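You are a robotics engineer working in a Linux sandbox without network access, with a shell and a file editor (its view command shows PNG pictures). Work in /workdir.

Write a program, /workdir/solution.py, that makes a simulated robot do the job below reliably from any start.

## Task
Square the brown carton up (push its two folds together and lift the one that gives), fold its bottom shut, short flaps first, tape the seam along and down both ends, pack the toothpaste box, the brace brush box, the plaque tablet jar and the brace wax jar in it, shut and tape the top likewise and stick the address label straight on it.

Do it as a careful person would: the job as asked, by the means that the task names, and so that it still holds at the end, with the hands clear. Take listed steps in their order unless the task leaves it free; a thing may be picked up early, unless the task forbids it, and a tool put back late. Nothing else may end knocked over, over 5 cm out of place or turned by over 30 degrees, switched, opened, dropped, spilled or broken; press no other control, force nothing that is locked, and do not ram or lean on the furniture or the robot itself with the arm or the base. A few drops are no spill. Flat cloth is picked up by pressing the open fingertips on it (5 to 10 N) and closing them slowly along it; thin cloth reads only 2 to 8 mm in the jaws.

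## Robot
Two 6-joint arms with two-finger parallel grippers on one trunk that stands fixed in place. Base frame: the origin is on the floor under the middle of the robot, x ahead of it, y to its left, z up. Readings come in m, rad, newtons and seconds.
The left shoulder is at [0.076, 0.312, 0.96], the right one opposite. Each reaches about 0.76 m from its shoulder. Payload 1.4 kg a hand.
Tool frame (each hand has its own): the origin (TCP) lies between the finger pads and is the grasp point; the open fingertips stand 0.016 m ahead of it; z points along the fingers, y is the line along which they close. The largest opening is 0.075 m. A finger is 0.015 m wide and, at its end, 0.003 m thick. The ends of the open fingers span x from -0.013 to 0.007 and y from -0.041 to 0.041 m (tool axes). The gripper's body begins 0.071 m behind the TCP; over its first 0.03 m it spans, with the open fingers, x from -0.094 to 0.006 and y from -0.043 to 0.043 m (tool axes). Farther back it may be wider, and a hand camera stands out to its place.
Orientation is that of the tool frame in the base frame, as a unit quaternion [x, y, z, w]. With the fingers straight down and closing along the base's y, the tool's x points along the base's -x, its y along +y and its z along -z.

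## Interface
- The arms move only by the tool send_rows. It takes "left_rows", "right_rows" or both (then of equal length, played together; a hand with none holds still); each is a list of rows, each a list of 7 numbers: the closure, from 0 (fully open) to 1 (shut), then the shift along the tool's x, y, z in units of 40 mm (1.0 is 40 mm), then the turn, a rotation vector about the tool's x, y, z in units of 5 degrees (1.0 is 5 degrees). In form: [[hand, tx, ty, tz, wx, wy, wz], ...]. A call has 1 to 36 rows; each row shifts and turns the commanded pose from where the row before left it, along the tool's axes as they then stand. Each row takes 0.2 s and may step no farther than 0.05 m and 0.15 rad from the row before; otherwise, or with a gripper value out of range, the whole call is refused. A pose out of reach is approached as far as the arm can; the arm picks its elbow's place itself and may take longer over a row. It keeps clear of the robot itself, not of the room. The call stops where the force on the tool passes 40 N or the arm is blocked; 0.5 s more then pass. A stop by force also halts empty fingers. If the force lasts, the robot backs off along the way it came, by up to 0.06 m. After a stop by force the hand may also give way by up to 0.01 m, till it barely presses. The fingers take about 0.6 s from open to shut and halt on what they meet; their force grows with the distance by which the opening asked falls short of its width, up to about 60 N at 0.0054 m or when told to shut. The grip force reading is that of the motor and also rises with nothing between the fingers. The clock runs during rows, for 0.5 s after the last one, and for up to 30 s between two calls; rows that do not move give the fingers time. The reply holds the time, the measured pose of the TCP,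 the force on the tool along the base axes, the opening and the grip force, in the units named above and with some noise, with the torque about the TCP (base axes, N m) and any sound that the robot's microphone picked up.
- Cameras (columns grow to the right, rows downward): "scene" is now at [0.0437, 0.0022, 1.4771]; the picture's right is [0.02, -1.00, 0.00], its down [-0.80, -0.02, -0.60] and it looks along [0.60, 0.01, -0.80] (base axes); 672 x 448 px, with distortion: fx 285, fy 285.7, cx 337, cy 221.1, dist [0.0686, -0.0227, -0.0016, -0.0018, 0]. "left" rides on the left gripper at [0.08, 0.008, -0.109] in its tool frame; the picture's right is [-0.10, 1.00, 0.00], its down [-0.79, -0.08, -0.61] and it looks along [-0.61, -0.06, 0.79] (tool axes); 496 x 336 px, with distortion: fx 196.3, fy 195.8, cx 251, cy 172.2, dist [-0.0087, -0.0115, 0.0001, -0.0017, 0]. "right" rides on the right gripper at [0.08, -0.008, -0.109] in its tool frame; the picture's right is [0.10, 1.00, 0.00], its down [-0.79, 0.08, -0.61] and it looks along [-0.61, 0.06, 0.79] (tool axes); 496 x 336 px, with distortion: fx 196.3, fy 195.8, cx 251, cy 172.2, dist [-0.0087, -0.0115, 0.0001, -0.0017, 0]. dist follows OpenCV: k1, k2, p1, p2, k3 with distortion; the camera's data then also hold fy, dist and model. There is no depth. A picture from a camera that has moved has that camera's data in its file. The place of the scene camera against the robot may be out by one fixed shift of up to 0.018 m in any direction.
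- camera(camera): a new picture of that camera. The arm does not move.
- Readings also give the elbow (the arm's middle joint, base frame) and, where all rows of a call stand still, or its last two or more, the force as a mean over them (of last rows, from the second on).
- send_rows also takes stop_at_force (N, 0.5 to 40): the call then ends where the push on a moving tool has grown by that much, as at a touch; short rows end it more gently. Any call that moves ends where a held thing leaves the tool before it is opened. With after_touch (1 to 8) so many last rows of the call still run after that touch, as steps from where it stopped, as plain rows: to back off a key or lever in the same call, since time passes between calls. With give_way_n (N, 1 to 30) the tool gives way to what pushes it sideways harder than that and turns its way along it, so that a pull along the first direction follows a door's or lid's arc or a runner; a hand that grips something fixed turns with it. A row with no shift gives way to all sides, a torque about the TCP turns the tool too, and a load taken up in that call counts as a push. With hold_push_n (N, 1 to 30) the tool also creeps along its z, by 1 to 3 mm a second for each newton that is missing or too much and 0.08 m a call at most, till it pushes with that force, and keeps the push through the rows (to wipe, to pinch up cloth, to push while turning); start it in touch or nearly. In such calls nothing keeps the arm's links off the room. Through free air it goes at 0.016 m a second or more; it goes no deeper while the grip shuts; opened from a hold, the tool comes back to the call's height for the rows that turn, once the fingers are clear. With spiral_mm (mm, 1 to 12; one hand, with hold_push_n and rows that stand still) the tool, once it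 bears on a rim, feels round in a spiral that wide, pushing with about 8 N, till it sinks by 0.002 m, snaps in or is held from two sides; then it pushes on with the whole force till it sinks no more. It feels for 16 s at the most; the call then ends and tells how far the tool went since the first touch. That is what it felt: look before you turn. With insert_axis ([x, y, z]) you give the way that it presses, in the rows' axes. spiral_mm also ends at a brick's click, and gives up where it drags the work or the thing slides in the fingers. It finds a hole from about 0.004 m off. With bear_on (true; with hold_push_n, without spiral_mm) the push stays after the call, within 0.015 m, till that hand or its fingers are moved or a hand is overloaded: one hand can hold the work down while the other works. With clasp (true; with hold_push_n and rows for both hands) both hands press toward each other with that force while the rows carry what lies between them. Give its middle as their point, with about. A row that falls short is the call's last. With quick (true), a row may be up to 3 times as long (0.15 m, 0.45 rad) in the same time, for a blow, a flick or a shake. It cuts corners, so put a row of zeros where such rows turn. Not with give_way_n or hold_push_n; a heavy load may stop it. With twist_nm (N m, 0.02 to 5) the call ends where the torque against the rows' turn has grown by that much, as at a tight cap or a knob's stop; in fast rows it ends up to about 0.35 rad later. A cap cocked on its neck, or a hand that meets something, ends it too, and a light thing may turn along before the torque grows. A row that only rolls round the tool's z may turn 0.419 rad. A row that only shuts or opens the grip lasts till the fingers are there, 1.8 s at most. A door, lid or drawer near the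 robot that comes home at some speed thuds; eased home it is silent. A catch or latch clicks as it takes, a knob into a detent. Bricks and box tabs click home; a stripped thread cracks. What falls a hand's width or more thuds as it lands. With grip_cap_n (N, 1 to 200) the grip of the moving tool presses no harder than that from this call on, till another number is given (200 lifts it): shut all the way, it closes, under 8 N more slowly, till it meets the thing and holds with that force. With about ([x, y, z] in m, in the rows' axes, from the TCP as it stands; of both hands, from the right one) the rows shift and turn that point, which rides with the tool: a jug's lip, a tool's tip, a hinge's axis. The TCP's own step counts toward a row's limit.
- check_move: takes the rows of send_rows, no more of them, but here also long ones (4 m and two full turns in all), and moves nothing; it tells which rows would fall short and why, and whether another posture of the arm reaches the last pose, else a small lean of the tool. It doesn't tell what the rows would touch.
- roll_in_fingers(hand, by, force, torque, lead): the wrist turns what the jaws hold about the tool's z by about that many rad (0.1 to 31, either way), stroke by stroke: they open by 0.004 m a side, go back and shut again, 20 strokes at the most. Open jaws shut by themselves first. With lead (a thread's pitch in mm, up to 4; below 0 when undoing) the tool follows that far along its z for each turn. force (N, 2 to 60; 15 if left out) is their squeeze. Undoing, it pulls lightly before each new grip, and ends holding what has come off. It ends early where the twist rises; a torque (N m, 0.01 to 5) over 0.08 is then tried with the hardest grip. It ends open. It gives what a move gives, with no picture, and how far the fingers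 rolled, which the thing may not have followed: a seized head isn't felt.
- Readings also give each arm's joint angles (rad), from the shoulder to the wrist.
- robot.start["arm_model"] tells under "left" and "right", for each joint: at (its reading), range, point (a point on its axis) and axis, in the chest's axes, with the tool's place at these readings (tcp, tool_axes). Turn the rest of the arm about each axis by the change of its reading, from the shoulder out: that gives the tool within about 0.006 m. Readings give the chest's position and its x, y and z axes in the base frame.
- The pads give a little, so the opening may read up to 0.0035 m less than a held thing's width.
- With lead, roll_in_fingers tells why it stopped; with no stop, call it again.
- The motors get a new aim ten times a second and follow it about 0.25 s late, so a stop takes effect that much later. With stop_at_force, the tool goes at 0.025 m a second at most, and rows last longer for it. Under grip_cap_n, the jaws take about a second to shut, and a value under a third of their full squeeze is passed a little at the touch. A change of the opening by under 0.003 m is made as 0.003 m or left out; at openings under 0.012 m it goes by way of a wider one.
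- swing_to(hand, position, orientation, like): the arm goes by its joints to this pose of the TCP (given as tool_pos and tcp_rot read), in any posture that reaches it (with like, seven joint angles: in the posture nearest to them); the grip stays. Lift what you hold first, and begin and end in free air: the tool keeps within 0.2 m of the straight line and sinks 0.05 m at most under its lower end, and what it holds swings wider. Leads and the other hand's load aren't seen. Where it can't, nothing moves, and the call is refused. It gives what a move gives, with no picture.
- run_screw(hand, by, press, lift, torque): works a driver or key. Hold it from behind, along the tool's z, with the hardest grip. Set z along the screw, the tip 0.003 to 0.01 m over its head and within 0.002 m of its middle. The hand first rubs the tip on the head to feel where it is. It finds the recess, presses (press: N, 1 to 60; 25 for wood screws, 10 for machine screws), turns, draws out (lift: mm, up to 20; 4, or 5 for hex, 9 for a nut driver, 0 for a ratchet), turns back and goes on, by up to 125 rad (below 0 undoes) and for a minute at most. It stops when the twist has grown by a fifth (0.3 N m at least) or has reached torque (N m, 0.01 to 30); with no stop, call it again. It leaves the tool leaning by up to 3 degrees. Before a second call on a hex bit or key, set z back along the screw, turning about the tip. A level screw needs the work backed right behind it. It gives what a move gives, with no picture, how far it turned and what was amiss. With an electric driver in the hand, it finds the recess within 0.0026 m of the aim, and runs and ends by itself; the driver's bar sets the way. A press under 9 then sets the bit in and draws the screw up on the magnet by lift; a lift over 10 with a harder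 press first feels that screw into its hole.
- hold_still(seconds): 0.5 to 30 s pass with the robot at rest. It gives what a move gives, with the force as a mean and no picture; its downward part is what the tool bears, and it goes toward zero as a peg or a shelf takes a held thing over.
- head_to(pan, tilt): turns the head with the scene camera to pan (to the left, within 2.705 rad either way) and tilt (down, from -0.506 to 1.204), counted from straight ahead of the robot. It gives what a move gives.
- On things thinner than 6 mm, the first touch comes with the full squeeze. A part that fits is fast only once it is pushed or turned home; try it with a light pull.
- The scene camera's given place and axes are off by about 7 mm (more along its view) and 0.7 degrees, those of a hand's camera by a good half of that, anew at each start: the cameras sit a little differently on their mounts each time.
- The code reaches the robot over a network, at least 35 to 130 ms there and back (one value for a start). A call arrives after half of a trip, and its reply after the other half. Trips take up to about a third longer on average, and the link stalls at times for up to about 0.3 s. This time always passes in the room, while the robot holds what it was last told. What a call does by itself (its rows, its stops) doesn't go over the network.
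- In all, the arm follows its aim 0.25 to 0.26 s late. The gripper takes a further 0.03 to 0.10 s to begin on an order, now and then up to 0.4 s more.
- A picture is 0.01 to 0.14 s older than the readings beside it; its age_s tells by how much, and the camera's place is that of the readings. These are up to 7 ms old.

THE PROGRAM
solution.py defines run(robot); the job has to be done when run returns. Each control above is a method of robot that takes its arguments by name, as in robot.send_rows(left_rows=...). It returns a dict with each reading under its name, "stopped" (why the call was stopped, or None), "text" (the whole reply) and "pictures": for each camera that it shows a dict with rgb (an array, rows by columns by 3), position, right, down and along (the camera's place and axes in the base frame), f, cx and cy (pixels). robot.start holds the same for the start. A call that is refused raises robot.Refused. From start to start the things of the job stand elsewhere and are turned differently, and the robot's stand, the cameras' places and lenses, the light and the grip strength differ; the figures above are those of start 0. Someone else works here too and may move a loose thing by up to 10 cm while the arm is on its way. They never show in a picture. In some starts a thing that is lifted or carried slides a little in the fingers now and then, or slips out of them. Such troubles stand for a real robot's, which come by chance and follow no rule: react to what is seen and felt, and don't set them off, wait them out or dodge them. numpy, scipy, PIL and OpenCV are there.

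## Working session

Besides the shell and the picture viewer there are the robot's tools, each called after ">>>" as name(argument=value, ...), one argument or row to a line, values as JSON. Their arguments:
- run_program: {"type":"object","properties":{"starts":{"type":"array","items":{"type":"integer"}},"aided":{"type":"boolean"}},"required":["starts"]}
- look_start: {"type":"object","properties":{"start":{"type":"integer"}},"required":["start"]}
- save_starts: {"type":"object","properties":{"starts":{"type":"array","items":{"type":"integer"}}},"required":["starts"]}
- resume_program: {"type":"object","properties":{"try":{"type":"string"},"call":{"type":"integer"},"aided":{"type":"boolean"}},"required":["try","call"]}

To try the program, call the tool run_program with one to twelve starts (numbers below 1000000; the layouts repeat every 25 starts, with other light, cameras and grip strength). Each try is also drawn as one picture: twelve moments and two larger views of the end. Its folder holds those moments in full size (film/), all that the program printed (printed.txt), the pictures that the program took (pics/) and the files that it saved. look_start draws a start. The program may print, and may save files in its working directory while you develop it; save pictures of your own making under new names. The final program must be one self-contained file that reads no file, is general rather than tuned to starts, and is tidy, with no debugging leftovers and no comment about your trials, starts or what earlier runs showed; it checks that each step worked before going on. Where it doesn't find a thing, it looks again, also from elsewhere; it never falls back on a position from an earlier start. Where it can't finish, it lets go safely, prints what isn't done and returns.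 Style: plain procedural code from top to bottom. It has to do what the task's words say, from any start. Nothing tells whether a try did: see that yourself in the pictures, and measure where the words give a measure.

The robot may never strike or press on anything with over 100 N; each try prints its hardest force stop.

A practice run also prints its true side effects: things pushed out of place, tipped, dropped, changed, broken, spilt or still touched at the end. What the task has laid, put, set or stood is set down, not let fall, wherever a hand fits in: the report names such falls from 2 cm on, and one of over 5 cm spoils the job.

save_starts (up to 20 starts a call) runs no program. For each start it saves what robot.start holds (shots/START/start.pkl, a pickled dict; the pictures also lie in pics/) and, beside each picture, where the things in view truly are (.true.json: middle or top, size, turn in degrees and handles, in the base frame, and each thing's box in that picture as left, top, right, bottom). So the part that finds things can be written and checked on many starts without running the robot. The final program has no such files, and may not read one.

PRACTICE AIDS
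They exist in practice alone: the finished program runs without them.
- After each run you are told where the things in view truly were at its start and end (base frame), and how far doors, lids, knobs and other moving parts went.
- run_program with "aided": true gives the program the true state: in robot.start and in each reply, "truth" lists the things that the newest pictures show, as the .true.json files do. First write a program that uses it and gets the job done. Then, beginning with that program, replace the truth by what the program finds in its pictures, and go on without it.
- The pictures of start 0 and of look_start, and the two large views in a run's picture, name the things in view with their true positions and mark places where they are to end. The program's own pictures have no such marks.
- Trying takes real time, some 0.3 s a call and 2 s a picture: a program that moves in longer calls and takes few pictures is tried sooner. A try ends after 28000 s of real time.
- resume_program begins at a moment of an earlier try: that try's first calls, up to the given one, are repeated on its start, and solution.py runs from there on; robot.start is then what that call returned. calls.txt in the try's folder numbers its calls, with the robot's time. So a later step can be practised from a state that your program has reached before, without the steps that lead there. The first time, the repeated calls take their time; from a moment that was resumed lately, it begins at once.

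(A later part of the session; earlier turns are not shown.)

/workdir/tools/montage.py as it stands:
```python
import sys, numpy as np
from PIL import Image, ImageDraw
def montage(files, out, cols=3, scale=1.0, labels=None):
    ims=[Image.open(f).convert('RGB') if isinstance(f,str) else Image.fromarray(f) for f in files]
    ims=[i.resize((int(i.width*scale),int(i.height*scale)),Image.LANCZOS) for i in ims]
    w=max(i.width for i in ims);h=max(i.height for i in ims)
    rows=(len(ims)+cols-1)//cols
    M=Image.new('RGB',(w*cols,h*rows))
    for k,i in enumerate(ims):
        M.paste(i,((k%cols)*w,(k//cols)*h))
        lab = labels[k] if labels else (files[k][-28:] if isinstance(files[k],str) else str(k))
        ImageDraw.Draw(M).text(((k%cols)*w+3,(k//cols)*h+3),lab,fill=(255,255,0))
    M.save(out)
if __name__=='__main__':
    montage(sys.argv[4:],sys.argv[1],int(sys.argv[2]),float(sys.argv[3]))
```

```bash
cd /workdir; ls; ls dev tools runs
```

```text
dev
pics
runs
shots
solution.py
start0
tmp
tools
dev:
aik.py
e1.py
geom.py
kin.py
lib0.py
off.py
probe1.pkl
starts.py
steps.py

runs:
002_start1
003_start6
004_start6
005_start6
006_start6
007_start1
008_start1
009_start1
010_start1
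011_start1
012_start1
013_start1
014_start1
015_start1
016_start1
017_start1
018_start1
019_start1
020_start1
021_start1
022_start1
023_start1
024_start1
025_start1
026_start1
027_start1
028_start1
029_start1

tools:
last.py
mk.py
montage.py
```

```bash
cd /workdir; cat dev/lib0.py; echo ------; cat dev/steps.py; echo -----; cat dev/e1.py; echo ----; cat tools/mk.py
```

```text
import json, time, pickle
import numpy as np, cv2
from scipy.spatial.transform import Rotation as Rot

SIDES = ("left", "right")
class S: pass
def unit(v):
    v = np.asarray(v, float); return v / np.linalg.norm(v)
def rot(axis, deg): return Rot.from_rotvec(unit(axis) * np.radians(deg)).as_matrix()
def rz(d): return rot([0,0,1], d)
def frame(z, y):
    z = unit(z); y = np.asarray(y, float); y = unit(y - z * (y @ z))
    return np.column_stack([np.cross(y, z), y, z])
def frame_zx(z, x):
    z = unit(z); x = np.asarray(x, float); x = unit(x - z * (x @ z))
    return np.column_stack([x, np.cross(z, x), z])
DOWN = frame([0,0,-1],[0,1,0])
def V(*a): return np.array(a, float)
def meas(side):
    return np.array(S.last[side + "_tool_pos"]), Rot.from_quat(S.last[side + "_tcp_rot"]).as_matrix()
def force(side): return np.array(S.last[side + "_contact_force"])
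class Counted:
    def __init__(s, r): s._r = r; s.Refused = r.Refused; s.start = r.start
    def __getattr__(s, k):
        f = getattr(s._r, k)
        def g(**kw):
            S.n += 1
            return f(**kw)
        return g
def checkpoint(name):
    d = {k: v for k, v in vars(S).items() if k not in ("robot",) and not k.startswith("__")}
    d["last"] = {k: v for k, v in d["last"].items() if k != "pictures"}
    pickle.dump(d, open(f"ck_{name}_{S.n}.pkl", "wb")); print("CHECKPOINT", name, S.n)
def restore(blob):
    import base64, zlib
    for k, v in pickle.loads(zlib.decompress(base64.b64decode(blob))).items():
        if k != "last": setattr(S, k, v)
def begin(robot):
    S.robot = Counted(robot); S.last = robot.start; S.n = 0; S.truth = {}
    S.cmd = {s: meas(s) for s in SIDES}
    S.grip = {s: 0.0 if S.last[s+"_gripper_width"] > 0.07 else 1.0 for s in SIDES}
    S.log = []
    S.model = robot.start.get("arm_model")
    note(robot.start)
    np.set_printoptions(precision=3, suppress=True, linewidth=200)
    if globals().get("BLOB"): restore(BLOB)
def note(r):
    S.last = {**S.last, **r}
    tr = r.get("truth")
    if tr:
        if isinstance(tr, dict): tr = tr.get("things", [])
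        for t in tr: S.truth[t["name"]] = t
    return r
def rows_for(side, path):
    p, R = S.cmd[side]; rows = []
    for q, Q, g in path:
        rows.append([float(g), *(R.T @ (q - p) / 0.04), *(Rot.from_matrix(R.T @ Q).as_rotvec() / np.radians(5))])
        p, R = q, Q
    return [[float(x) for x in r] for r in rows]
def steps_needed(a, b, dp, dr):
    return int(np.ceil(max(np.linalg.norm(b[0] - a[0]) / dp, np.linalg.norm(Rot.from_matrix(a[1].T @ b[1]).as_rotvec()) / dr, 1e-6)))
def between(a, b, f):
    return a[0] + f * (b[0] - a[0]), a[1] @ Rot.from_rotvec(f * Rot.from_matrix(a[1].T @ b[1]).as_rotvec()).as_matrix()
def go(left=None, right=None, dp=0.04, dr=0.14, wait=0, **kw):
    """left/right: list of (p, R, grip) way points (None keeps the value)."""
    ways = {s: w if isinstance(w, list) else [w] for s, w in (("left", left), ("right", right)) if w is not None}
    n = max(len(w) for w in ways.values())
    paths = {s: [] for s in ways}; cur = {s: (*S.cmd[s], S.grip[s]) for s in ways}
    for i in range(n):
        nxt = {}
        for s, w in ways.items():
            t = tuple(w[min(i, len(w) - 1)]) + (None,) * 2
            nxt[s] = tuple(cur[s][k] if t[k] is None else t[k] for k in range(3))
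        m = max(steps_needed(cur[s], nxt[s], dp, dr) for s in ways)
        for s in ways:
            for k in range(1, m + 1):
                paths[s].append((*between(cur[s], nxt[s], k / m), nxt[s][2]))
        cur = nxt
    for s in ways: paths[s] += [paths[s][-1]] * wait
    N = len(paths[s])
    for i in range(0, N, 36):
        args = {s + "_rows": rows_for(s, paths[s][i:i + 36]) for s in ways}
        r = note(S.robot.send_rows(**args, **kw))
        for s in ways:
            e = paths[s][min(i + 36, N) - 1]; S.cmd[s] = e[:2]; S.grip[s] = e[2]
        if not r["stopped"] and "out of reach" not in r["text"]:
            for s in ways: S.log.append((s, S.cmd[s], r[s+"_joint angles"], r[s+"_contact_force"], r[s+"_wrist_torque"], meas(s)))
        if "out of reach" in r["text"]:
            txt(r); S.misses = getattr(S, "misses", 0) + 1
            if S.misses > 2: raise SystemExit("too many out of reach")
            for s in ways:
                if s + " hand out of reach" in r["text"]: S.cmd[s] = meas(s)
        if r["stopped"]:
            print("STOPPED", r["stopped"]); txt(r)
            for s in ways: S.cmd[s] = meas(s)
            break
    return r
def show(tag="", sides=SIDES):
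    out = f"[{S.n}] {tag}"
    for s in ([sides] if isinstance(sides, str) else sides):
        p, R = meas(s); e = Rot.from_matrix(R @ S.cmd[s][1].T).as_rotvec(degrees=True)
        out += f" | {s[0]} p={np.round(p,3)} e={np.round((p-S.cmd[s][0])*1000).astype(int)} r={np.round(e,1)} F={np.round(force(s),1)} w={S.last[s+'_gripper_width']:.4f}"
    print(out)
def pic(cam, name=None):
    r = note(S.robot.camera(camera=cam)); P = r["pictures"][cam]
    if name:
        pickle.dump({k: v for k, v in r.items()}, open(name + ".pkl", "wb"))
    return P
def look_at(cam_pos, target, side, up):
    """tool pose whose camera at cam_pos looks at target; 'up' ~ tool y."""
    al = unit(V(*target) - V(*cam_pos)); C = frame(al, up)
    s = 1 if side == "left" else -1
    Ct = frame([-0.61, -0.06 * s, 0.79], [-0.10 * s, 1, 0])
    R = C @ Ct.T
    return V(*cam_pos) - R @ V(0.08, 0.008 * s, -0.109), R

def txt(r):
    print("   TXT:", " / ".join(l for l in r["text"].split("\n") if not l.startswith(("left_","right_","chest","head","t:","left joints","right joints"))))
def peek(cam_pos, target, side, up):
    """target straight along tool z from the camera (clear of the fingers)."""
    s = 1 if side == "left" else -1
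    R = frame(V(*target) - V(*cam_pos), up)
    return V(*cam_pos) - R @ V(0.08, 0.008 * s, -0.109), R

def carton_truth(tag=""):
    tr = {t["name"][13:]: t for t in S.last.get("truth", []) if t["name"].startswith("brown carton")}
    out = " ".join(f"{''.join(w[0] for w in k.split()).upper()}={t['now']:.0f}" for k, t in sorted(tr.items()) if "now" in t and abs(t["now"]) >= 1.5 and k != "back wall")
    for k in ("",):
        if k in tr: out += f" | {k} {tr[k].get('centre', tr[k].get('top'))} yaw {tr[k].get('yaw')} tilt {tr[k].get('tilt')}"
    print(f"[{S.n}]", tag, out)
def lean(azim, tilt, roll=0):
    """fingers down, leaning so they point 'tilt' deg towards azimuth; roll about own z."""
    return rz(azim) @ rot([0,1,0], -tilt) @ DOWN @ rz(roll)
def tip(p, R, d=0.016):
    return V(*p) - R[:, 2] * d, R

JOINTS = [0, 1, 3, 4, 5, 6]
STIFF = V(80, 80, 80, 10, 10, 10)
CHEST = V(0, 0, 0.96)
def spin(a, t):
    K = np.array([[0, -a[2], a[1]], [a[2], 0, -a[0]], [-a[1], a[0], 0]])
    return np.eye(3) + np.sin(t) * K + (1 - np.cos(t)) * K @ K
def fk(side, q):
    m = S.model[side]; R = np.eye(3); t = np.zeros(3); pts = []; axs = []
    for k, i in enumerate(JOINTS):
        P = np.array(m["point"][i]); A = unit(m["axis"][i])
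        pts.append(R @ P + t + CHEST); axs.append(R @ A)
        Ri = spin(A, q[k] - m["at"][i]); t = t + R @ (P - Ri @ P); R = R @ Ri
    return R @ np.array(m["tcp"]) + t + CHEST, R @ np.array(m["tool_axes"]).T, np.array(pts), np.array(axs)
def limits(side): return np.array([S.model[side]["range"][i] for i in JOINTS])
def ik(side, p, R, q=None):
    L = limits(side); q = V(0, 0.4, 1.6, 0.8, 1.57, 0) if q is None else q.copy()
    for _ in range(60):
        a, Q, pts, axs = fk(side, q)
        e = np.r_[p - a, 0.2 * Rot.from_matrix(R @ Q.T).as_rotvec()]
        if np.linalg.norm(e) < 1e-4: break
        J = np.vstack([np.cross(axs, a - pts).T, 0.2 * axs.T])
        d = J.T @ np.linalg.solve(J @ J.T + 1e-4 * np.eye(6), e)
        q = np.clip(q + d * min(1, 0.4 / np.abs(d).max()), L[:, 0], L[:, 1])
    return q, np.linalg.norm(e)
def loaded(side, p, R, *loads):
    """commanded pose at which the tool stands at (p, R) and exerts the forces (F, point)."""
    q, _ = ik(side, p, R); a, Q, pts, axs = fk(side, q)
    tau = sum(np.cross(axs, at - pts) @ F for F, at in loads)
    b, B, _, _ = fk(side, q + tau / STIFF)
    return p + b - a, Rot.from_matrix(B @ Q.T @ R).as_matrix()
def press(side, pt, R, F):
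    return loaded(side, *tip(pt, R), (V(*F), V(*pt)))
def tipat(s):
    p, R = meas(s); return p + R[:, 2] * 0.016
LIM = np.radians([[-148, 173], [-88, 118], [2, 175], [-88, 88], [2, 178], [-118, 118]])
def arm(side, p, R):
    """analytic IK -> (q, points [J2,J3,J4,wrist], shortfall)"""
    s = 1 if side == "right" else -1
    w = p - 0.1663 * R[:, 2] - 0.044 * R[:, 0]
    foot = np.array([0.06, -0.3 * s, 0.96])
    az = np.arctan2(w[1] - foot[1], w[0] - foot[0])
    e = np.array([np.cos(az), np.sin(az), 0]); n = np.array([-e[1], e[0], 0]); up = np.array([0, 0, 1.0])
    z = R[:, 2]; pitch = np.arctan2(-z[2], z @ e)
    if pitch < -2: pitch += 2 * np.pi
    u = e * np.cos(pitch) - up * np.sin(pitch); down = np.cross(n, u)
    j2 = foot + 0.02 * e; j4 = w - 0.074 * u
    a, b = (j4 - j2) @ e, j4[2] - j2[2]; d = np.hypot(a, b); l1, l2 = 0.264, 0.2523
    short = max(0, d - (l1 + l2))
    bend = np.arccos(np.clip((d * d - l1 * l1 - l2 * l2) / (2 * l1 * l2), -1, 1))
    q2 = np.arctan2(a, b) - np.arctan2(l2 * np.sin(bend), l1 + l2 * np.cos(bend))
    q3 = bend + 0.2402
    q4 = pitch - (q2 + q3 - np.pi / 2)
    q5 = np.pi / 2 - s * np.arcsin(np.clip(z @ n, -1, 1))
    q6 = s * np.arctan2(R[:, 0] @ np.cross(z, down), R[:, 0] @ down)
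    j3 = j2 + l1 * (e * np.sin(q2) + up * np.cos(q2))
    return np.array([s * az, q2, q3, q4, q5, q6]), np.array([j2, j3, j4, w]), short
def margin(side, p, R):
    """smallest room to a limit in degrees (elbow stretch counted too), and its name"""
    q, pts, short = arm(side, p, R)
    m = np.degrees(np.minimum(q - LIM[:, 0], LIM[:, 1] - q)); m[2] = min(m[2], np.degrees(q[2] - 0.2402) - 10 - short * 1000)
    cam = p + R @ np.array([0.088, 0, -0.118]); j4 = pts[2]
    body = min(max(cam[0] - 0.18, cam[2] - 0.88), max(j4[0] - 0.21, j4[2] - 0.92), max(j4[0] - 0.17, j4[2] - 0.96)) * 500
    j = int(np.argmin(m))
    return (body, "body") if body < m[j] else (m[j], f"J{j+1}")

def fk6(side, q):
    s = 1 if side == "right" else -1
    A = spin(V(0,0,1), s*q[0]); n = A[:,1]; Y = V(0,1,0)
    j1 = V(0.06,-0.3*s,0.96); j2 = j1 + A@V(0.02,0,0)
    A2 = A@spin(Y,q[1]); j3 = j2 + A2@V(0,0,0.264)
    A3 = A2@spin(Y,q[2]-np.pi/2); j4 = j3 + A3@V(0.245,0,0.06)
    A4 = A3@spin(Y,q[3]); w = j4 + A4@V(0.074,0,0)
    A5 = A4@spin(V(0,0,-s),q[4]-np.pi/2); A6 = A5@spin(V(s,0,0),q[5])
    R = A6@np.array([[0,0,1],[0,1,0],[-1,0,0.]])
    return w + 0.1663*R[:,2] + 0.044*R[:,0], R, np.array([j1,j2,j3,j4,w,w]), np.array([V(0,0,s),n,n,n,-s*A4[:,2],s*A5[:,0]])
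def loaded(side, p, R, *loads):
    q = arm(side, p, R)[0]; a, Q, pts, axs = fk6(side, q)
    tau = sum(np.cross(axs, at - pts) @ F for F, at in loads)
    b, B, _, _ = fk6(side, q + tau / STIFF)
    return p + b - a, Rot.from_matrix(B @ Q.T @ R).as_matrix()
def gunframe(psi,beta):
    t=rz(psi)@V(1,0,0); z=V(0,0,1); b=np.radians(beta)
    X=-z*np.cos(b)-t*np.sin(b); Y=-t*np.cos(b)+z*np.sin(b)
    return np.column_stack([X,Y,np.cross(X,Y)])
COM = V(0.02,-0.002,-0.004); ROLLER = V(0.141,-0.05,0); WG = 4.0
def gun_cmd(o, Gf, F=None, w=1.0, side="right"):
    """o: roller centre; S.gp/S.gR = tool in gun frame"""
    p = o + Gf @ (S.gp - ROLLER); R = Gf @ S.gR
    loads = [(V(0,0,WG*w), o + Gf @ (COM - ROLLER))] + ([(V(*F), o)] if F is not None else [])
    return loaded(side, p, R, *loads)
def gun_at(side="right"):
    p, R = meas(side); Gf = R @ S.gR.T
    return p + Gf @ (ROLLER - S.gp), Gf
def gun_truth():
    pic("scene"); t = S.truth["red tape gun"]; return t
def swing(left=None, right=None, **kw):
    """joint-space way to each hand's list of poses"""
    ways = {s: w if isinstance(w, list) else [w] for s, w in (("left", left), ("right", right)) if w is not None}
    cur = {s: S.cmd[s] for s in ways}; out = {s: [] for s in ways}
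    for i in range(max(len(w) for w in ways.values())):
        goal = {s: w[min(i, len(w) - 1)] for s, w in ways.items()}
        qs = {s: (arm(s, *cur[s])[0], arm(s, *goal[s][:2])[0]) for s in ways}
        n = int(max(np.abs(b - a).max() for a, b in qs.values()) / 0.1) + 1
        for s, (a, b) in qs.items():
            m = margin(s, *goal[s][:2])
            if m[0] < 0: print("MARGIN", s, m)
            g = goal[s][2] if len(goal[s]) > 2 else None
            out[s] += [(*fk6(s, a + (b - a) * k / n)[:2], g) for k in range(1, n + 1)]; cur[s] = goal[s][:2]
    return go(**out, dp=0.049, dr=0.149, **kw)
def at(side, pt, R, F=None, g=None):
    m = margin(side, *tip(pt, R))
    if m[0] < 0: print("MARGIN", side, m, pt)
    return (*(tip(pt, R) if F is None else press(side, pt, R, F)), g)
REST = {"left": (V(0.24,0.46,1.0), rz(35)@DOWN), "right": (V(0.24,-0.46,1.0), rz(-35)@DOWN)}
def tr(tag=""):
    pic("scene"); carton_truth(f"{tag} {np.round(force('left')).astype(int)}{np.round(force('right')).astype(int)}")
def clasp_R(side, gam, pitch, roll=0):
    s = 1 if side == "left" else -1; g = np.radians(gam)
    return rot([0,1,0], pitch) @ frame_zx(V(np.sin(g), -s*np.cos(g), 0), -V(np.cos(g), s*np.sin(g), 0)) @ rz(s*roll)
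------
TABLE = 0.74
def flat_truth():
    pic("scene"); t = S.truth["brown carton"]; c = V(*t["centre"]); c[2] = TABLE
    return c, t["yaw"] + 90
def drag_flat(c, yaw, c2, yaw2):
    P = {"left": V(0, 0.04, 0.01), "right": V(0, -0.17, 0.012)}; R = {"left": lean(-45, 15), "right": lean(20, 15)}
    a = {s: c + rz(yaw) @ P[s] for s in SIDES}; b = {s: c2 + rz(yaw2) @ P[s] for s in SIDES}
    swing(**{s: at(s, a[s] + V(0,0,0.2), R[s], g=1) for s in SIDES})
    go(**{s: at(s, a[s] + V(0,0,0.025), R[s]) for s in SIDES})
    go(**{s: at(s, a[s], R[s], (0,0,-4)) for s in SIDES}, dp=0.005)
    got = {s: tipat(s) for s in SIDES}
    go(**{s: at(s, b[s], R[s], unit(b[s]-a[s])*2 + V(0,0,-4)) for s in SIDES}, dp=0.012)
    print("drag lag", [np.round((tipat(s) - got[s] - (b[s]-a[s]))*1000) for s in SIDES])
    go(**{s: at(s, tipat(s), R[s], (0,0,-1)) for s in SIDES}, dp=0.012)
    go(**{s: at(s, tipat(s) + V(0,0,0.06), R[s]) for s in SIDES}, dp=0.02)
def square(c, yaw, x):
    G = rz(yaw); W = lambda *v: c + G @ V(*v); loc = lambda s: G.T @ (tipat(s) - c)
    RL = G @ lean(-90, 28, -90); RR = G @ lean(90, 18, 90); w = 0.015; zc = 0.0032
    L = lambda F, N=18: at("left", W(x, 0.108, 0.003), RL, G @ V(0, -F, -N))
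    swing(left=at("left", W(x, 0.112, 0.07), RL, g=1), right=at("right", W(x, -0.262, 0.08), RR, g=1 - w/0.075))
    go(left=at("left", W(x, 0.112, 0.02), RL), right=at("right", W(x, -0.262, 0.02), RR), dp=0.02)
    go(left=L(0), right=at("right", W(x, -0.262, zc - 0.002), RR, (0,0,-4)), dp=0.005)
    go(right=at("right", W(x, -0.235, zc - 0.002), RR, G @ V(0,6,-2)), dp=0.005); y, z = loc("right")[1:]
    print("contact", y, z)
    def arc(th, F, N=0, ln=18, H=0):
        a = np.radians(th); d = V(0, 0.14*(1-np.cos(a)), 0.14*np.sin(a) - 0.005); u = unit(V(0,0.34,0) - d)
        return at("right", W(*(V(x,y,z) + d)), G @ lean(90, ln, 90), G @ (u*F + V(0,H,-N)))
    go(left=L(5), right=arc(8, 7), dp=0.005)
    go(left=L(12), right=arc(10, 18), dp=0.01, dr=0.04); tr("10")
    go(right=arc(20, 17), dp=0.006, dr=0.04); tr("20")
    go(left=L(7), right=[arc(26, 14), arc(32, 11), arc(45, 8)], dp=0.01, dr=0.04); tr("45")
    go(left=L(4, 12), right=[arc(58, 5.5, 0, 22), arc(70, 4.5, 2, 26), arc(82, 3.5, 6, 30)], dp=0.012, dr=0.04); tr("82")
    go(left=[at("left", W(x, 0.13, 0.04), RL), at("left", W(x, 0.25, 0.12), RL), at("left", W(x, 0.33, 0.2), G@lean(-90,10,-90))], dp=0.03)
    go(right=[arc(95, 0, 6, 30, 1.5), arc(105, 0, 5, 30, 1)] + [arc(t, 0, 3, 30) for t in (115, 125, 133, 139)], dp=0.012); tr("139"); print(loc("right") - V(x,y,z))
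    go(right=[arc(t, 0, 1.5, 30) for t in (130, 120, 110, 100, 90)] + [at("right", W(x, -0.13, 0.17), G @ lean(90, 35, 90)), at("right", W(x, -0.2, 0.19), G @ lean(90, 35, 90))], dp=0.015); tr("free")
def tumble(b, yaw, b2, yaw2, off, F=7, gam=45, p0=30, lift=0.04):
    """b, b2: box centre before / after; off: clasp offset (x,z) before"""
    def pose(s, f, gap, F, up=0):
        sg = 1 if s == "left" else -1; G = rz(yaw + (yaw2 - yaw)*f); T = rot([0,1,0], 90*f)
        pt = b + (b2 - b)*f + V(0,0,up) + G @ T @ V(off[0], sg*(0.1035 + gap), off[1])
        return at(s, pt, G @ clasp_R(s, gam, p0 + 90*f), G @ V(0, -sg*F, 0.4 if up > 0 else 0), 1)
    swing(**{s: pose(s, 0, 0.07, 0, 0.08) for s in SIDES})
    go(**{s: pose(s, 0, 0.025, 0) for s in SIDES}, dp=0.03)
    go(**{s: pose(s, 0, 0, F) for s in SIDES}, dp=0.006); show("clasp"); tr("clasp")
    go(**{s: [pose(s, 0, 0, F, 0.015)] + [pose(s, f, 0, F, 0.015 + lift*np.sin(np.pi*f)) for f in np.linspace(0.1,0.5,5)] for s in SIDES}, dp=0.015, dr=0.1); tr("half")
    go(**{s: [pose(s, f, 0, F, 0.015 + lift*np.sin(np.pi*f)) for f in np.linspace(0.6,1,5)] for s in SIDES}, dp=0.015, dr=0.1); tr("turned")
    go(**{s: pose(s, 1, 0, F, -0.004) for s in SIDES}, dp=0.005); show("down")
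    go(**{s: [pose(s, 1, 0, 0), pose(s, 1, 0.05, 0, 0.02)] for s in SIDES}, dp=0.012); tr("off")
-----
def run(robot):
    begin(robot); S.log=[]
    swing(**REST)
    c,yaw=flat_truth(); drag_flat(c,yaw,V(0.40,0.02,TABLE),0)
    c,yaw=flat_truth(); print(c,yaw); checkpoint("a")
    square(c,yaw,-0.035); checkpoint("b")
    c,yaw=flat_truth()
    tumble(c+V(0,0,0.0735),yaw,V(0.42,0.0,TABLE+0.1205),0,(-0.025,0.025)); checkpoint("c")
    for k,t in S.truth.items():
        if "wall" in k: print(k,t["centre"])
----
import sys,glob,base64,zlib,os
# mk.py exp.py [run ckname]
os.chdir('/workdir')
src=open('dev/lib0.py').read()+'\n'
import pickle
src+='MODEL = %r\n'%pickle.load(open('shots/0/start.pkl','rb'))['arm_model']
if len(sys.argv)>2:
    f=glob.glob(f'runs/{int(sys.argv[2]):03d}_*/**/ck_{sys.argv[3]}_*.pkl',recursive=True)[0]
    src+='BLOB = %r\n'%base64.b64encode(zlib.compress(open(f,'rb').read()))
    print('resume',os.path.dirname(f),f.split('_')[-1][:-4])
open('solution.py','w').write(src+open('dev/steps.py').read()+open(sys.argv[1]).read())
```

View /workdir/start0/pics/000_scene.png

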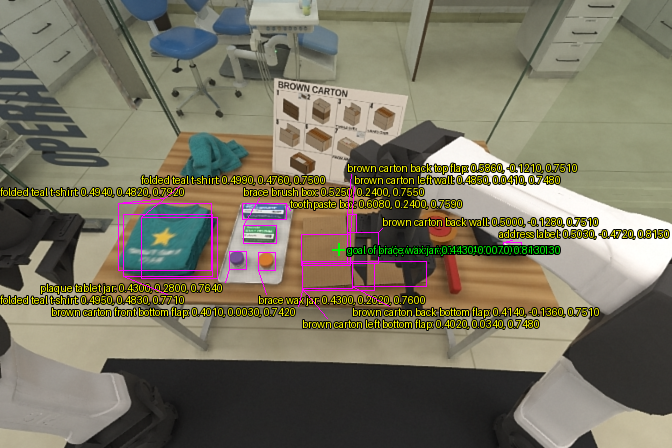

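```bash
cd /workdir; cat runs/029_start1/printed.txt | cut -c1-260 | head -50; ls runs/029_start1; ls shots | head -30; cat shots/0/pics/*scene*.true.json | head -c 6000
```

```text
drag lag [array([11., -5.,  1.]), array([14.,  3.,  1.])]
[0.419 0.018 0.74 ] 1.0
CHECKPOINT a 9
contact -0.21254319498698726 0.008642691711552852
[16] 10 [ 0 13 18][  2 -15   1] LW=11 |  [0.427, 0.04, 0.742] yaw -91.0 tilt 0
[18] 20 [-2 12 20][  0 -14   3] LW=21 |  [0.427, 0.04, 0.742] yaw -91.0 tilt 0
[20] 45 [ 0  8 20][ 2 -6  2] LW=44 |  [0.426, 0.039, 0.742] yaw -91.0 tilt 0
[22] 82 [ 0  5 14][ 2 -8 12] LW=70 |  [0.426, 0.038, 0.743] yaw -91.0 tilt 1
[25] 139 [ 1  0 -1][-1 -1  0] LW=22 |  [0.419, 0.116, 0.762] yaw -95.0 tilt 12
[-0.006  0.237  0.075]
[27] free [0 0 0][-1  0  0]  |  [0.419, 0.116, 0.762] yaw -95.0 tilt 12
CHECKPOINT b 27
[31] clasp | l p=[0.379 0.216 0.848] e=[ 0 -1  0] r=[-0.1 -0.2  0.2] F=[ 0.1  0.8 -0.1] w=0.0000 | r p=[0.362 0.023 0.86 ] e=[-1  0 -1] r=[-0.2 -0.2  0.1] F=[-0.6 -1.2  0.4] w=0.0000
[32] clasp [0 1 0][-1 -1  0] LW=22 |  [0.419, 0.116, 0.762] yaw -95.0 tilt 12
[34] half [-1  0  0][-2  0 -1] LW=22 |  [0.419, 0.116, 0.762] yaw -95.0 tilt 12
[36] turned [-3  1  0][-2  0 -1] LW=22 |  [0.419, 0.116, 0.762] yaw -95.0 tilt 12
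[37] down | l p=[0.449 0.096 0.903] e=[-1  0  2] r=[ 0.  -0.3  0.1] F=[-2.9  1.5 -0.1] w=0.0000 | r p=[ 0.449 -0.094  0.904] e=[0 2 3] r=[ 0.  -0.2  0.3] F=[-0.9  0.6  0.3] w=0.0000
MARGIN left (np.float64(-4.293628995686874), 'J4') [0.445 0.153 0.906]
MARGIN right (np.float64(-4.293628995686874), 'J4') [ 0.445 -0.153  0.906]
   TXT: left hand out of reach, approached as far as the arm can: row 6 (row 6: joint 4 at its end (1 is at the shoulder); short by 0.009 m and 0.0 rad) / right hand out of reach, approached as far as the arm can: row 6 (row 6: joint 4 at its end (1 is at the 
[39] off [1 0 1][-1  1  0] LW=22 |  [0.419, 0.116, 0.762] yaw -95.0 tilt 12
CHECKPOINT c 39
brown carton back wall [0.407, -0.021, 0.792]
brown carton left wall [0.421, 0.145, 0.799]
calls.txt
ck_a_9.pkl
ck_b_27.pkl
ck_c_39.pkl
film
film.png
pics
printed.txt
solution.py
0
1
10
11
12
13
14
15
16
17
18
19
2
3
4
5
6
7
8
9
{"time_s": 0.0, "things": [{"name": "brown carton", "centre": [0.487, 0.011, 0.742], "size": [0.2, 0.101, 0.004], "yaw": -85.0, "tilt": 0, "foot_top_z": [0.74, 0.743]}, {"name": "toothpaste box", "centre": [0.608, 0.24, 0.759], "size": [0.125, 0.036, 0.03], "yaw": -90.0, "tilt": 0, "foot_top_z": [0.744, 0.774], "box": [242, 203, 286, 219]}, {"name": "brown carton inside", "top": [0.443, 0.007, 0.813], "size": [0.188, 0.128], "yaw": -85.0}, {"name": "brace brush box", "centre": [0.525, 0.24, 0.755], "size": [0.09, 0.045, 0.022], "yaw": -90.0, "tilt": 0, "foot_top_z": [0.744, 0.766], "box": [243, 225, 276, 243]}, {"name": "plaque tablet jar", "centre": [0.43, 0.28, 0.764], "size": [0.038, 0.038, 0.04], "yaw": -90.0, "tilt": 0, "foot_top_z": [0.744, 0.784], "box": [229, 251, 246, 269]}, {"name": "brace wax jar", "centre": [0.43, 0.202, 0.76], "size": [0.042, 0.042, 0.032], "yaw": -90.0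, "tilt": 0, "foot_top_z": [0.744, 0.776], "box": [258, 252, 275, 270]}, {"name": "address label", "centre": [0.503, -0.472, 0.815], "size": [0.066, 0.102, 0.0], "yaw": -88.0, "tilt": 0, "foot_top_z": [0.814, 0.816], "box": [503, 242, 521, 253]}, {"name": "brown carton back bottom flap", "centre": [0.414, -0.136, 0.751], "handles": [[0.389, -0.171, 0.751]], "moves": "turns", "axis": [0.09, -1.0, 0.0], "pivot": [0.449, -0.133, 0.751], "now": 0.0, "shut_open": [90.0, 0.0], "box": [352, 261, 426, 286]}, {"name": "brown carton front bottom flap", "centre": [0.401, 0.003, 0.742], "handles": [[0.371, 0.033, 0.742]], "moves": "turns", "axis": [-0.09, 1.0, 0.0], "pivot": [0.437, 0.006, 0.742], "now": 0.0, "shut_open": [90.0, 0.0], "box": [302, 263, 374, 290]}, {"name": "brown carton left bottom flap", "centre": [0.402, 0.034, 0.748], "handles": [[0.377, 0.009, 0.749]], "moves": "turns", "axis": [0.09, -1.0, 0.03], "pivot": [0.438, 0.037, 0.748], "now": 0.0, "shut_open": [90.0, 0.0], "box": [302, 261, 352, 288]}, {"name": "folded teal t-shirt", "centre": [0.494, 0.482, 0.792], "size": [0.189, 0.229, 0.021], "yaw": -90.0, "tilt": 0, "foot_top_z": [0.782, 0.802], "box": [118, 203, 211, 270]}, {"name": "folded teal t-shirt", "centre": [0.495, 0.483, 0.771], "size": [0.189, 0.229, 0.021], "yaw": -89.0, "tilt": 0, "foot_top_z": [0.758, 0.783], "box": [123, 214, 212, 276]}, {"name": "brown carton back wall", "centre": [0.5, -0.128, 0.751], "moves": "turns", "axis": [-1.0, -0.09, 0.0], "pivot": [0.509, -0.228, 0.749], "now": 178.0, "shut_open": [90.0, 0.0], "box": [347, 232, 378, 263]}, {"name": "folded teal t-shirt", "centre": [0.499, 0.476, 0.75], "size": [0.189, 0.229, 0.021], "yaw": -91.0, "tilt": 0, "foot_top_z": [0.738, 0.762], "box": [141, 217, 217, 278]}, {"name": "brown carton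 left wall", "centre": [0.485, 0.041, 0.748], "moves": "turns", "axis": [-1.0, -0.09, 0.0], "pivot": [0.491, -0.029, 0.749], "now": 2.0, "shut_open": [90.0, 0.0], "box": [301, 234, 350, 265]}, {"name": "brown carton back top flap", "centre": [0.586, -0.121, 0.751], "handles": [[0.613, -0.118, 0.751]], "moves": "turns", "axis": [-0.09, 1.0, 0.0], "pivot": [0.55, -0.124, 0.751], "now": 0.0, "shut_open": [90.0, 0.0], "box": [347, 214, 356, 232]}]}
```

```bash
cd /workdir; ls tmp | head -80; ls pics; ls runs/003_start6/pics runs/004_start6/pics | head -60; cat dev/geom.py; cat dev/off.py; cat tools/last.py
```

```text
f1.py
f2.py
m.png
m3.png
m4.png
m5.png
ortho.py
runs/003_start6/pics:
000_left.json
000_left.png
000_right.json
000_right.png
000_scene.json
000_scene.png
002_scene.json
002_scene.png
004_right.json
004_right.png
006_right.json
006_right.png
009_right.json
009_right.png
012_right.json
012_right.png
014_right.json
014_right.png
017_right.json
017_right.png

runs/004_start6/pics:
000_left.json
000_left.png
000_right.json
000_right.png
000_scene.json
000_scene.png
002_right.json
002_right.png
004_right.json
004_right.png
007_right.json
007_right.png
009_right.json
009_right.png
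010_scene.json
010_scene.png
013_scene.json
013_scene.png
015_left.json
015_left.png
017_left.json
017_left.png
import numpy as np, cv2
from scipy.spatial.transform import Rotation as Rot
def project(P, X):
    X=np.atleast_2d(X); C=np.array([P["right"],P["down"],P["along"]])
    q=(X-P["position"])@C.T; x,y=q[:,0]/q[:,2],q[:,1]/q[:,2]
    k1,k2,p1,p2,k3=P["dist"]; r=x*x+y*y; s=1+k1*r+k2*r*r+k3*r**3
    return np.c_[P["cx"]+P["f"]*(x*s+2*p1*x*y+p2*(r+2*x*x)),P["cy"]+P["fy"]*(y*s+p1*(r+2*y*y)+2*p2*x*y)]
def rect(z,x0,x1,y0,y1): return [(x0,y0,z),(x1,y0,z),(x1,y1,z),(x0,y1,z)]
def ring(z,cx,r,n=10): return [(cx+r*np.cos(a),r*np.sin(a),z) for a in np.linspace(0,2*np.pi,n,endpoint=False)]
def hand_parts(w,side):
    """list of lofts (lists of rings) in tool frame"""
    parts=[]
    for s in (1,-1):
        parts.append([rect(z,x0,x1,s*(w/2),s*(w/2+t)) for z,x0,x1,t in [(0.016,-0.008,0.005,0.003),(-0.005,-0.02,0.006,0.007),(-0.03,-0.04,0.006,0.017),(-0.05,-0.065,0.006,0.025),(-0.058,-0.088,0.006,0.026),(-0.072,-0.088,0.006,0.026)]])
    parts.append([rect(z,-0.094,0.006,-0.046,0.046) for z in (-0.066,-0.09)])
    parts.append([ring(z,-0.044,0.03) for z in (-0.09,-0.13,-0.17,-0.2)])
    s=1 if side=="left" else -1
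    parts.append([rect(z,0.075,0.105,0.008*s-0.013,0.008*s+0.013) for z in (-0.102,-0.135)])
    parts.append([[(x,0.008*s*f+a,-0.125+b) for a,b in((-.004,-.004),(.004,-.004),(.004,.004),(-.004,.004))] for x,f in((-0.015,0),(0.08,1))])
    return [np.array(p) for p in parts]
def edges(parts):
    E=[]
    for L in parts:
        for r in L: E+=[(r[i],r[(i+1)%len(r)]) for i in range(len(r))]
        for a,b in zip(L[:-1],L[1:]): E+=list(zip(a,b))
    return np.array(E)
import sys,pickle
sys.path.insert(0,'/workdir/dev')
from lib0 import *
S.model=pickle.load(open('/workdir/shots/0/start.pkl','rb'))['arm_model']
np.set_printoptions(precision=3,suppress=True,linewidth=200)
def feas(side,p,R,q0=None):
    """returns (ok, q, min margin deg, reason)"""
    best=None
    seeds=[q0] if q0 is not None else []
    az=np.arctan2(p[1]-(0.3 if side=='left' else -0.3),p[0]-0.06)
    seeds+=[V(az,0.4,1.6,0.8,1.57,0),V(az,0.2,1.2,0,1.57,1.5),V(az,0.2,1.2,0,1.57,-1.5)]
    for q in seeds:
        q,e=ik(side,p,R,q)
        L=limits(side); m=np.minimum(q-L[:,0],L[:,1]-q)
        sc=-e*1000 if e>1e-3 else np.degrees(m.min())
        if best is None or sc>best[0]: best=(sc,q,e,int(np.argmin(m)))
        if e<1e-3: break
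    sc,q,e,j=best
    if e>1e-3: return False,q,sc,f"J{j+1}"
    _,_,pts,_=fk(side,q); cam=p+R@V(0.088,0,-0.118); j4=pts[3]
    if (cam[0]<0.18 and cam[2]<0.88) or (j4[0]<0.21 and j4[2]<0.92) or (j4[0]<0.17 and j4[2]<0.96): return False,q,-1,"body"
    return True,q,sc,f"J{j+1}"
def gunframe(psi,beta):
    t=rz(psi)@V(1,0,0); z=V(0,0,1); b=np.radians(beta)
    X=-z*np.cos(b)-t*np.sin(b); Y=-t*np.cos(b)+z*np.sin(b)
    return np.column_stack([X,Y,np.cross(X,Y)])
def gunhand(roller,Gf,lam,flip,gx):
    return roller+Gf@V(gx-0.141,0.032,0), Gf@rot([0,1,0],-lam)@DOWN@rz(flip)
import sys,glob,os
sys.path.insert(0,'/workdir/tools')
from montage import montage
import argparse
ap=argparse.ArgumentParser();ap.add_argument('-r',default=None);ap.add_argument('-c',type=int,default=3);ap.add_argument('-s',type=float,default=1.0)
ap.add_argument('-k',default='');ap.add_argument('-a',type=int,default=0);ap.add_argument('-b',type=int,default=999);ap.add_argument('--crop',default=None);ap.add_argument('--film',action='store_true');ap.add_argument('-o',default='/workdir/tmp/m.png')
ap.add_argument('-i',default=None)
a=ap.parse_args()
runs=sorted(glob.glob('/workdir/runs/*'),key=lambda p:int(os.path.basename(p).split('_')[0]))
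run=runs[-1] if a.r is None else [r for r in runs if int(os.path.basename(r).split('_')[0])==int(a.r)][0]
fs=sorted(glob.glob(run+('/film/*' if a.film else '/pics/*')+a.k+'*.png'),key=lambda p:int(os.path.basename(p).split('_')[0]))
if not a.film: fs=[f for f in fs if not os.path.basename(f).startswith('000')]
fs=fs[a.a:a.b]
if a.i: fs=[fs[int(i)] for i in a.i.split(',')]
from PIL import Image;import numpy as np
ims=[]
for f in fs:
    im=Image.open(f).convert('RGB')
    if a.crop and ('scene' in f or a.film or a.k): im=im.crop(tuple(map(int,a.crop.split(','))))
    ims.append(np.array(im))
montage(ims,a.o,a.c,a.s,[os.path.basename(f)[:-4] for f in fs]);print(run,len(fs))
```

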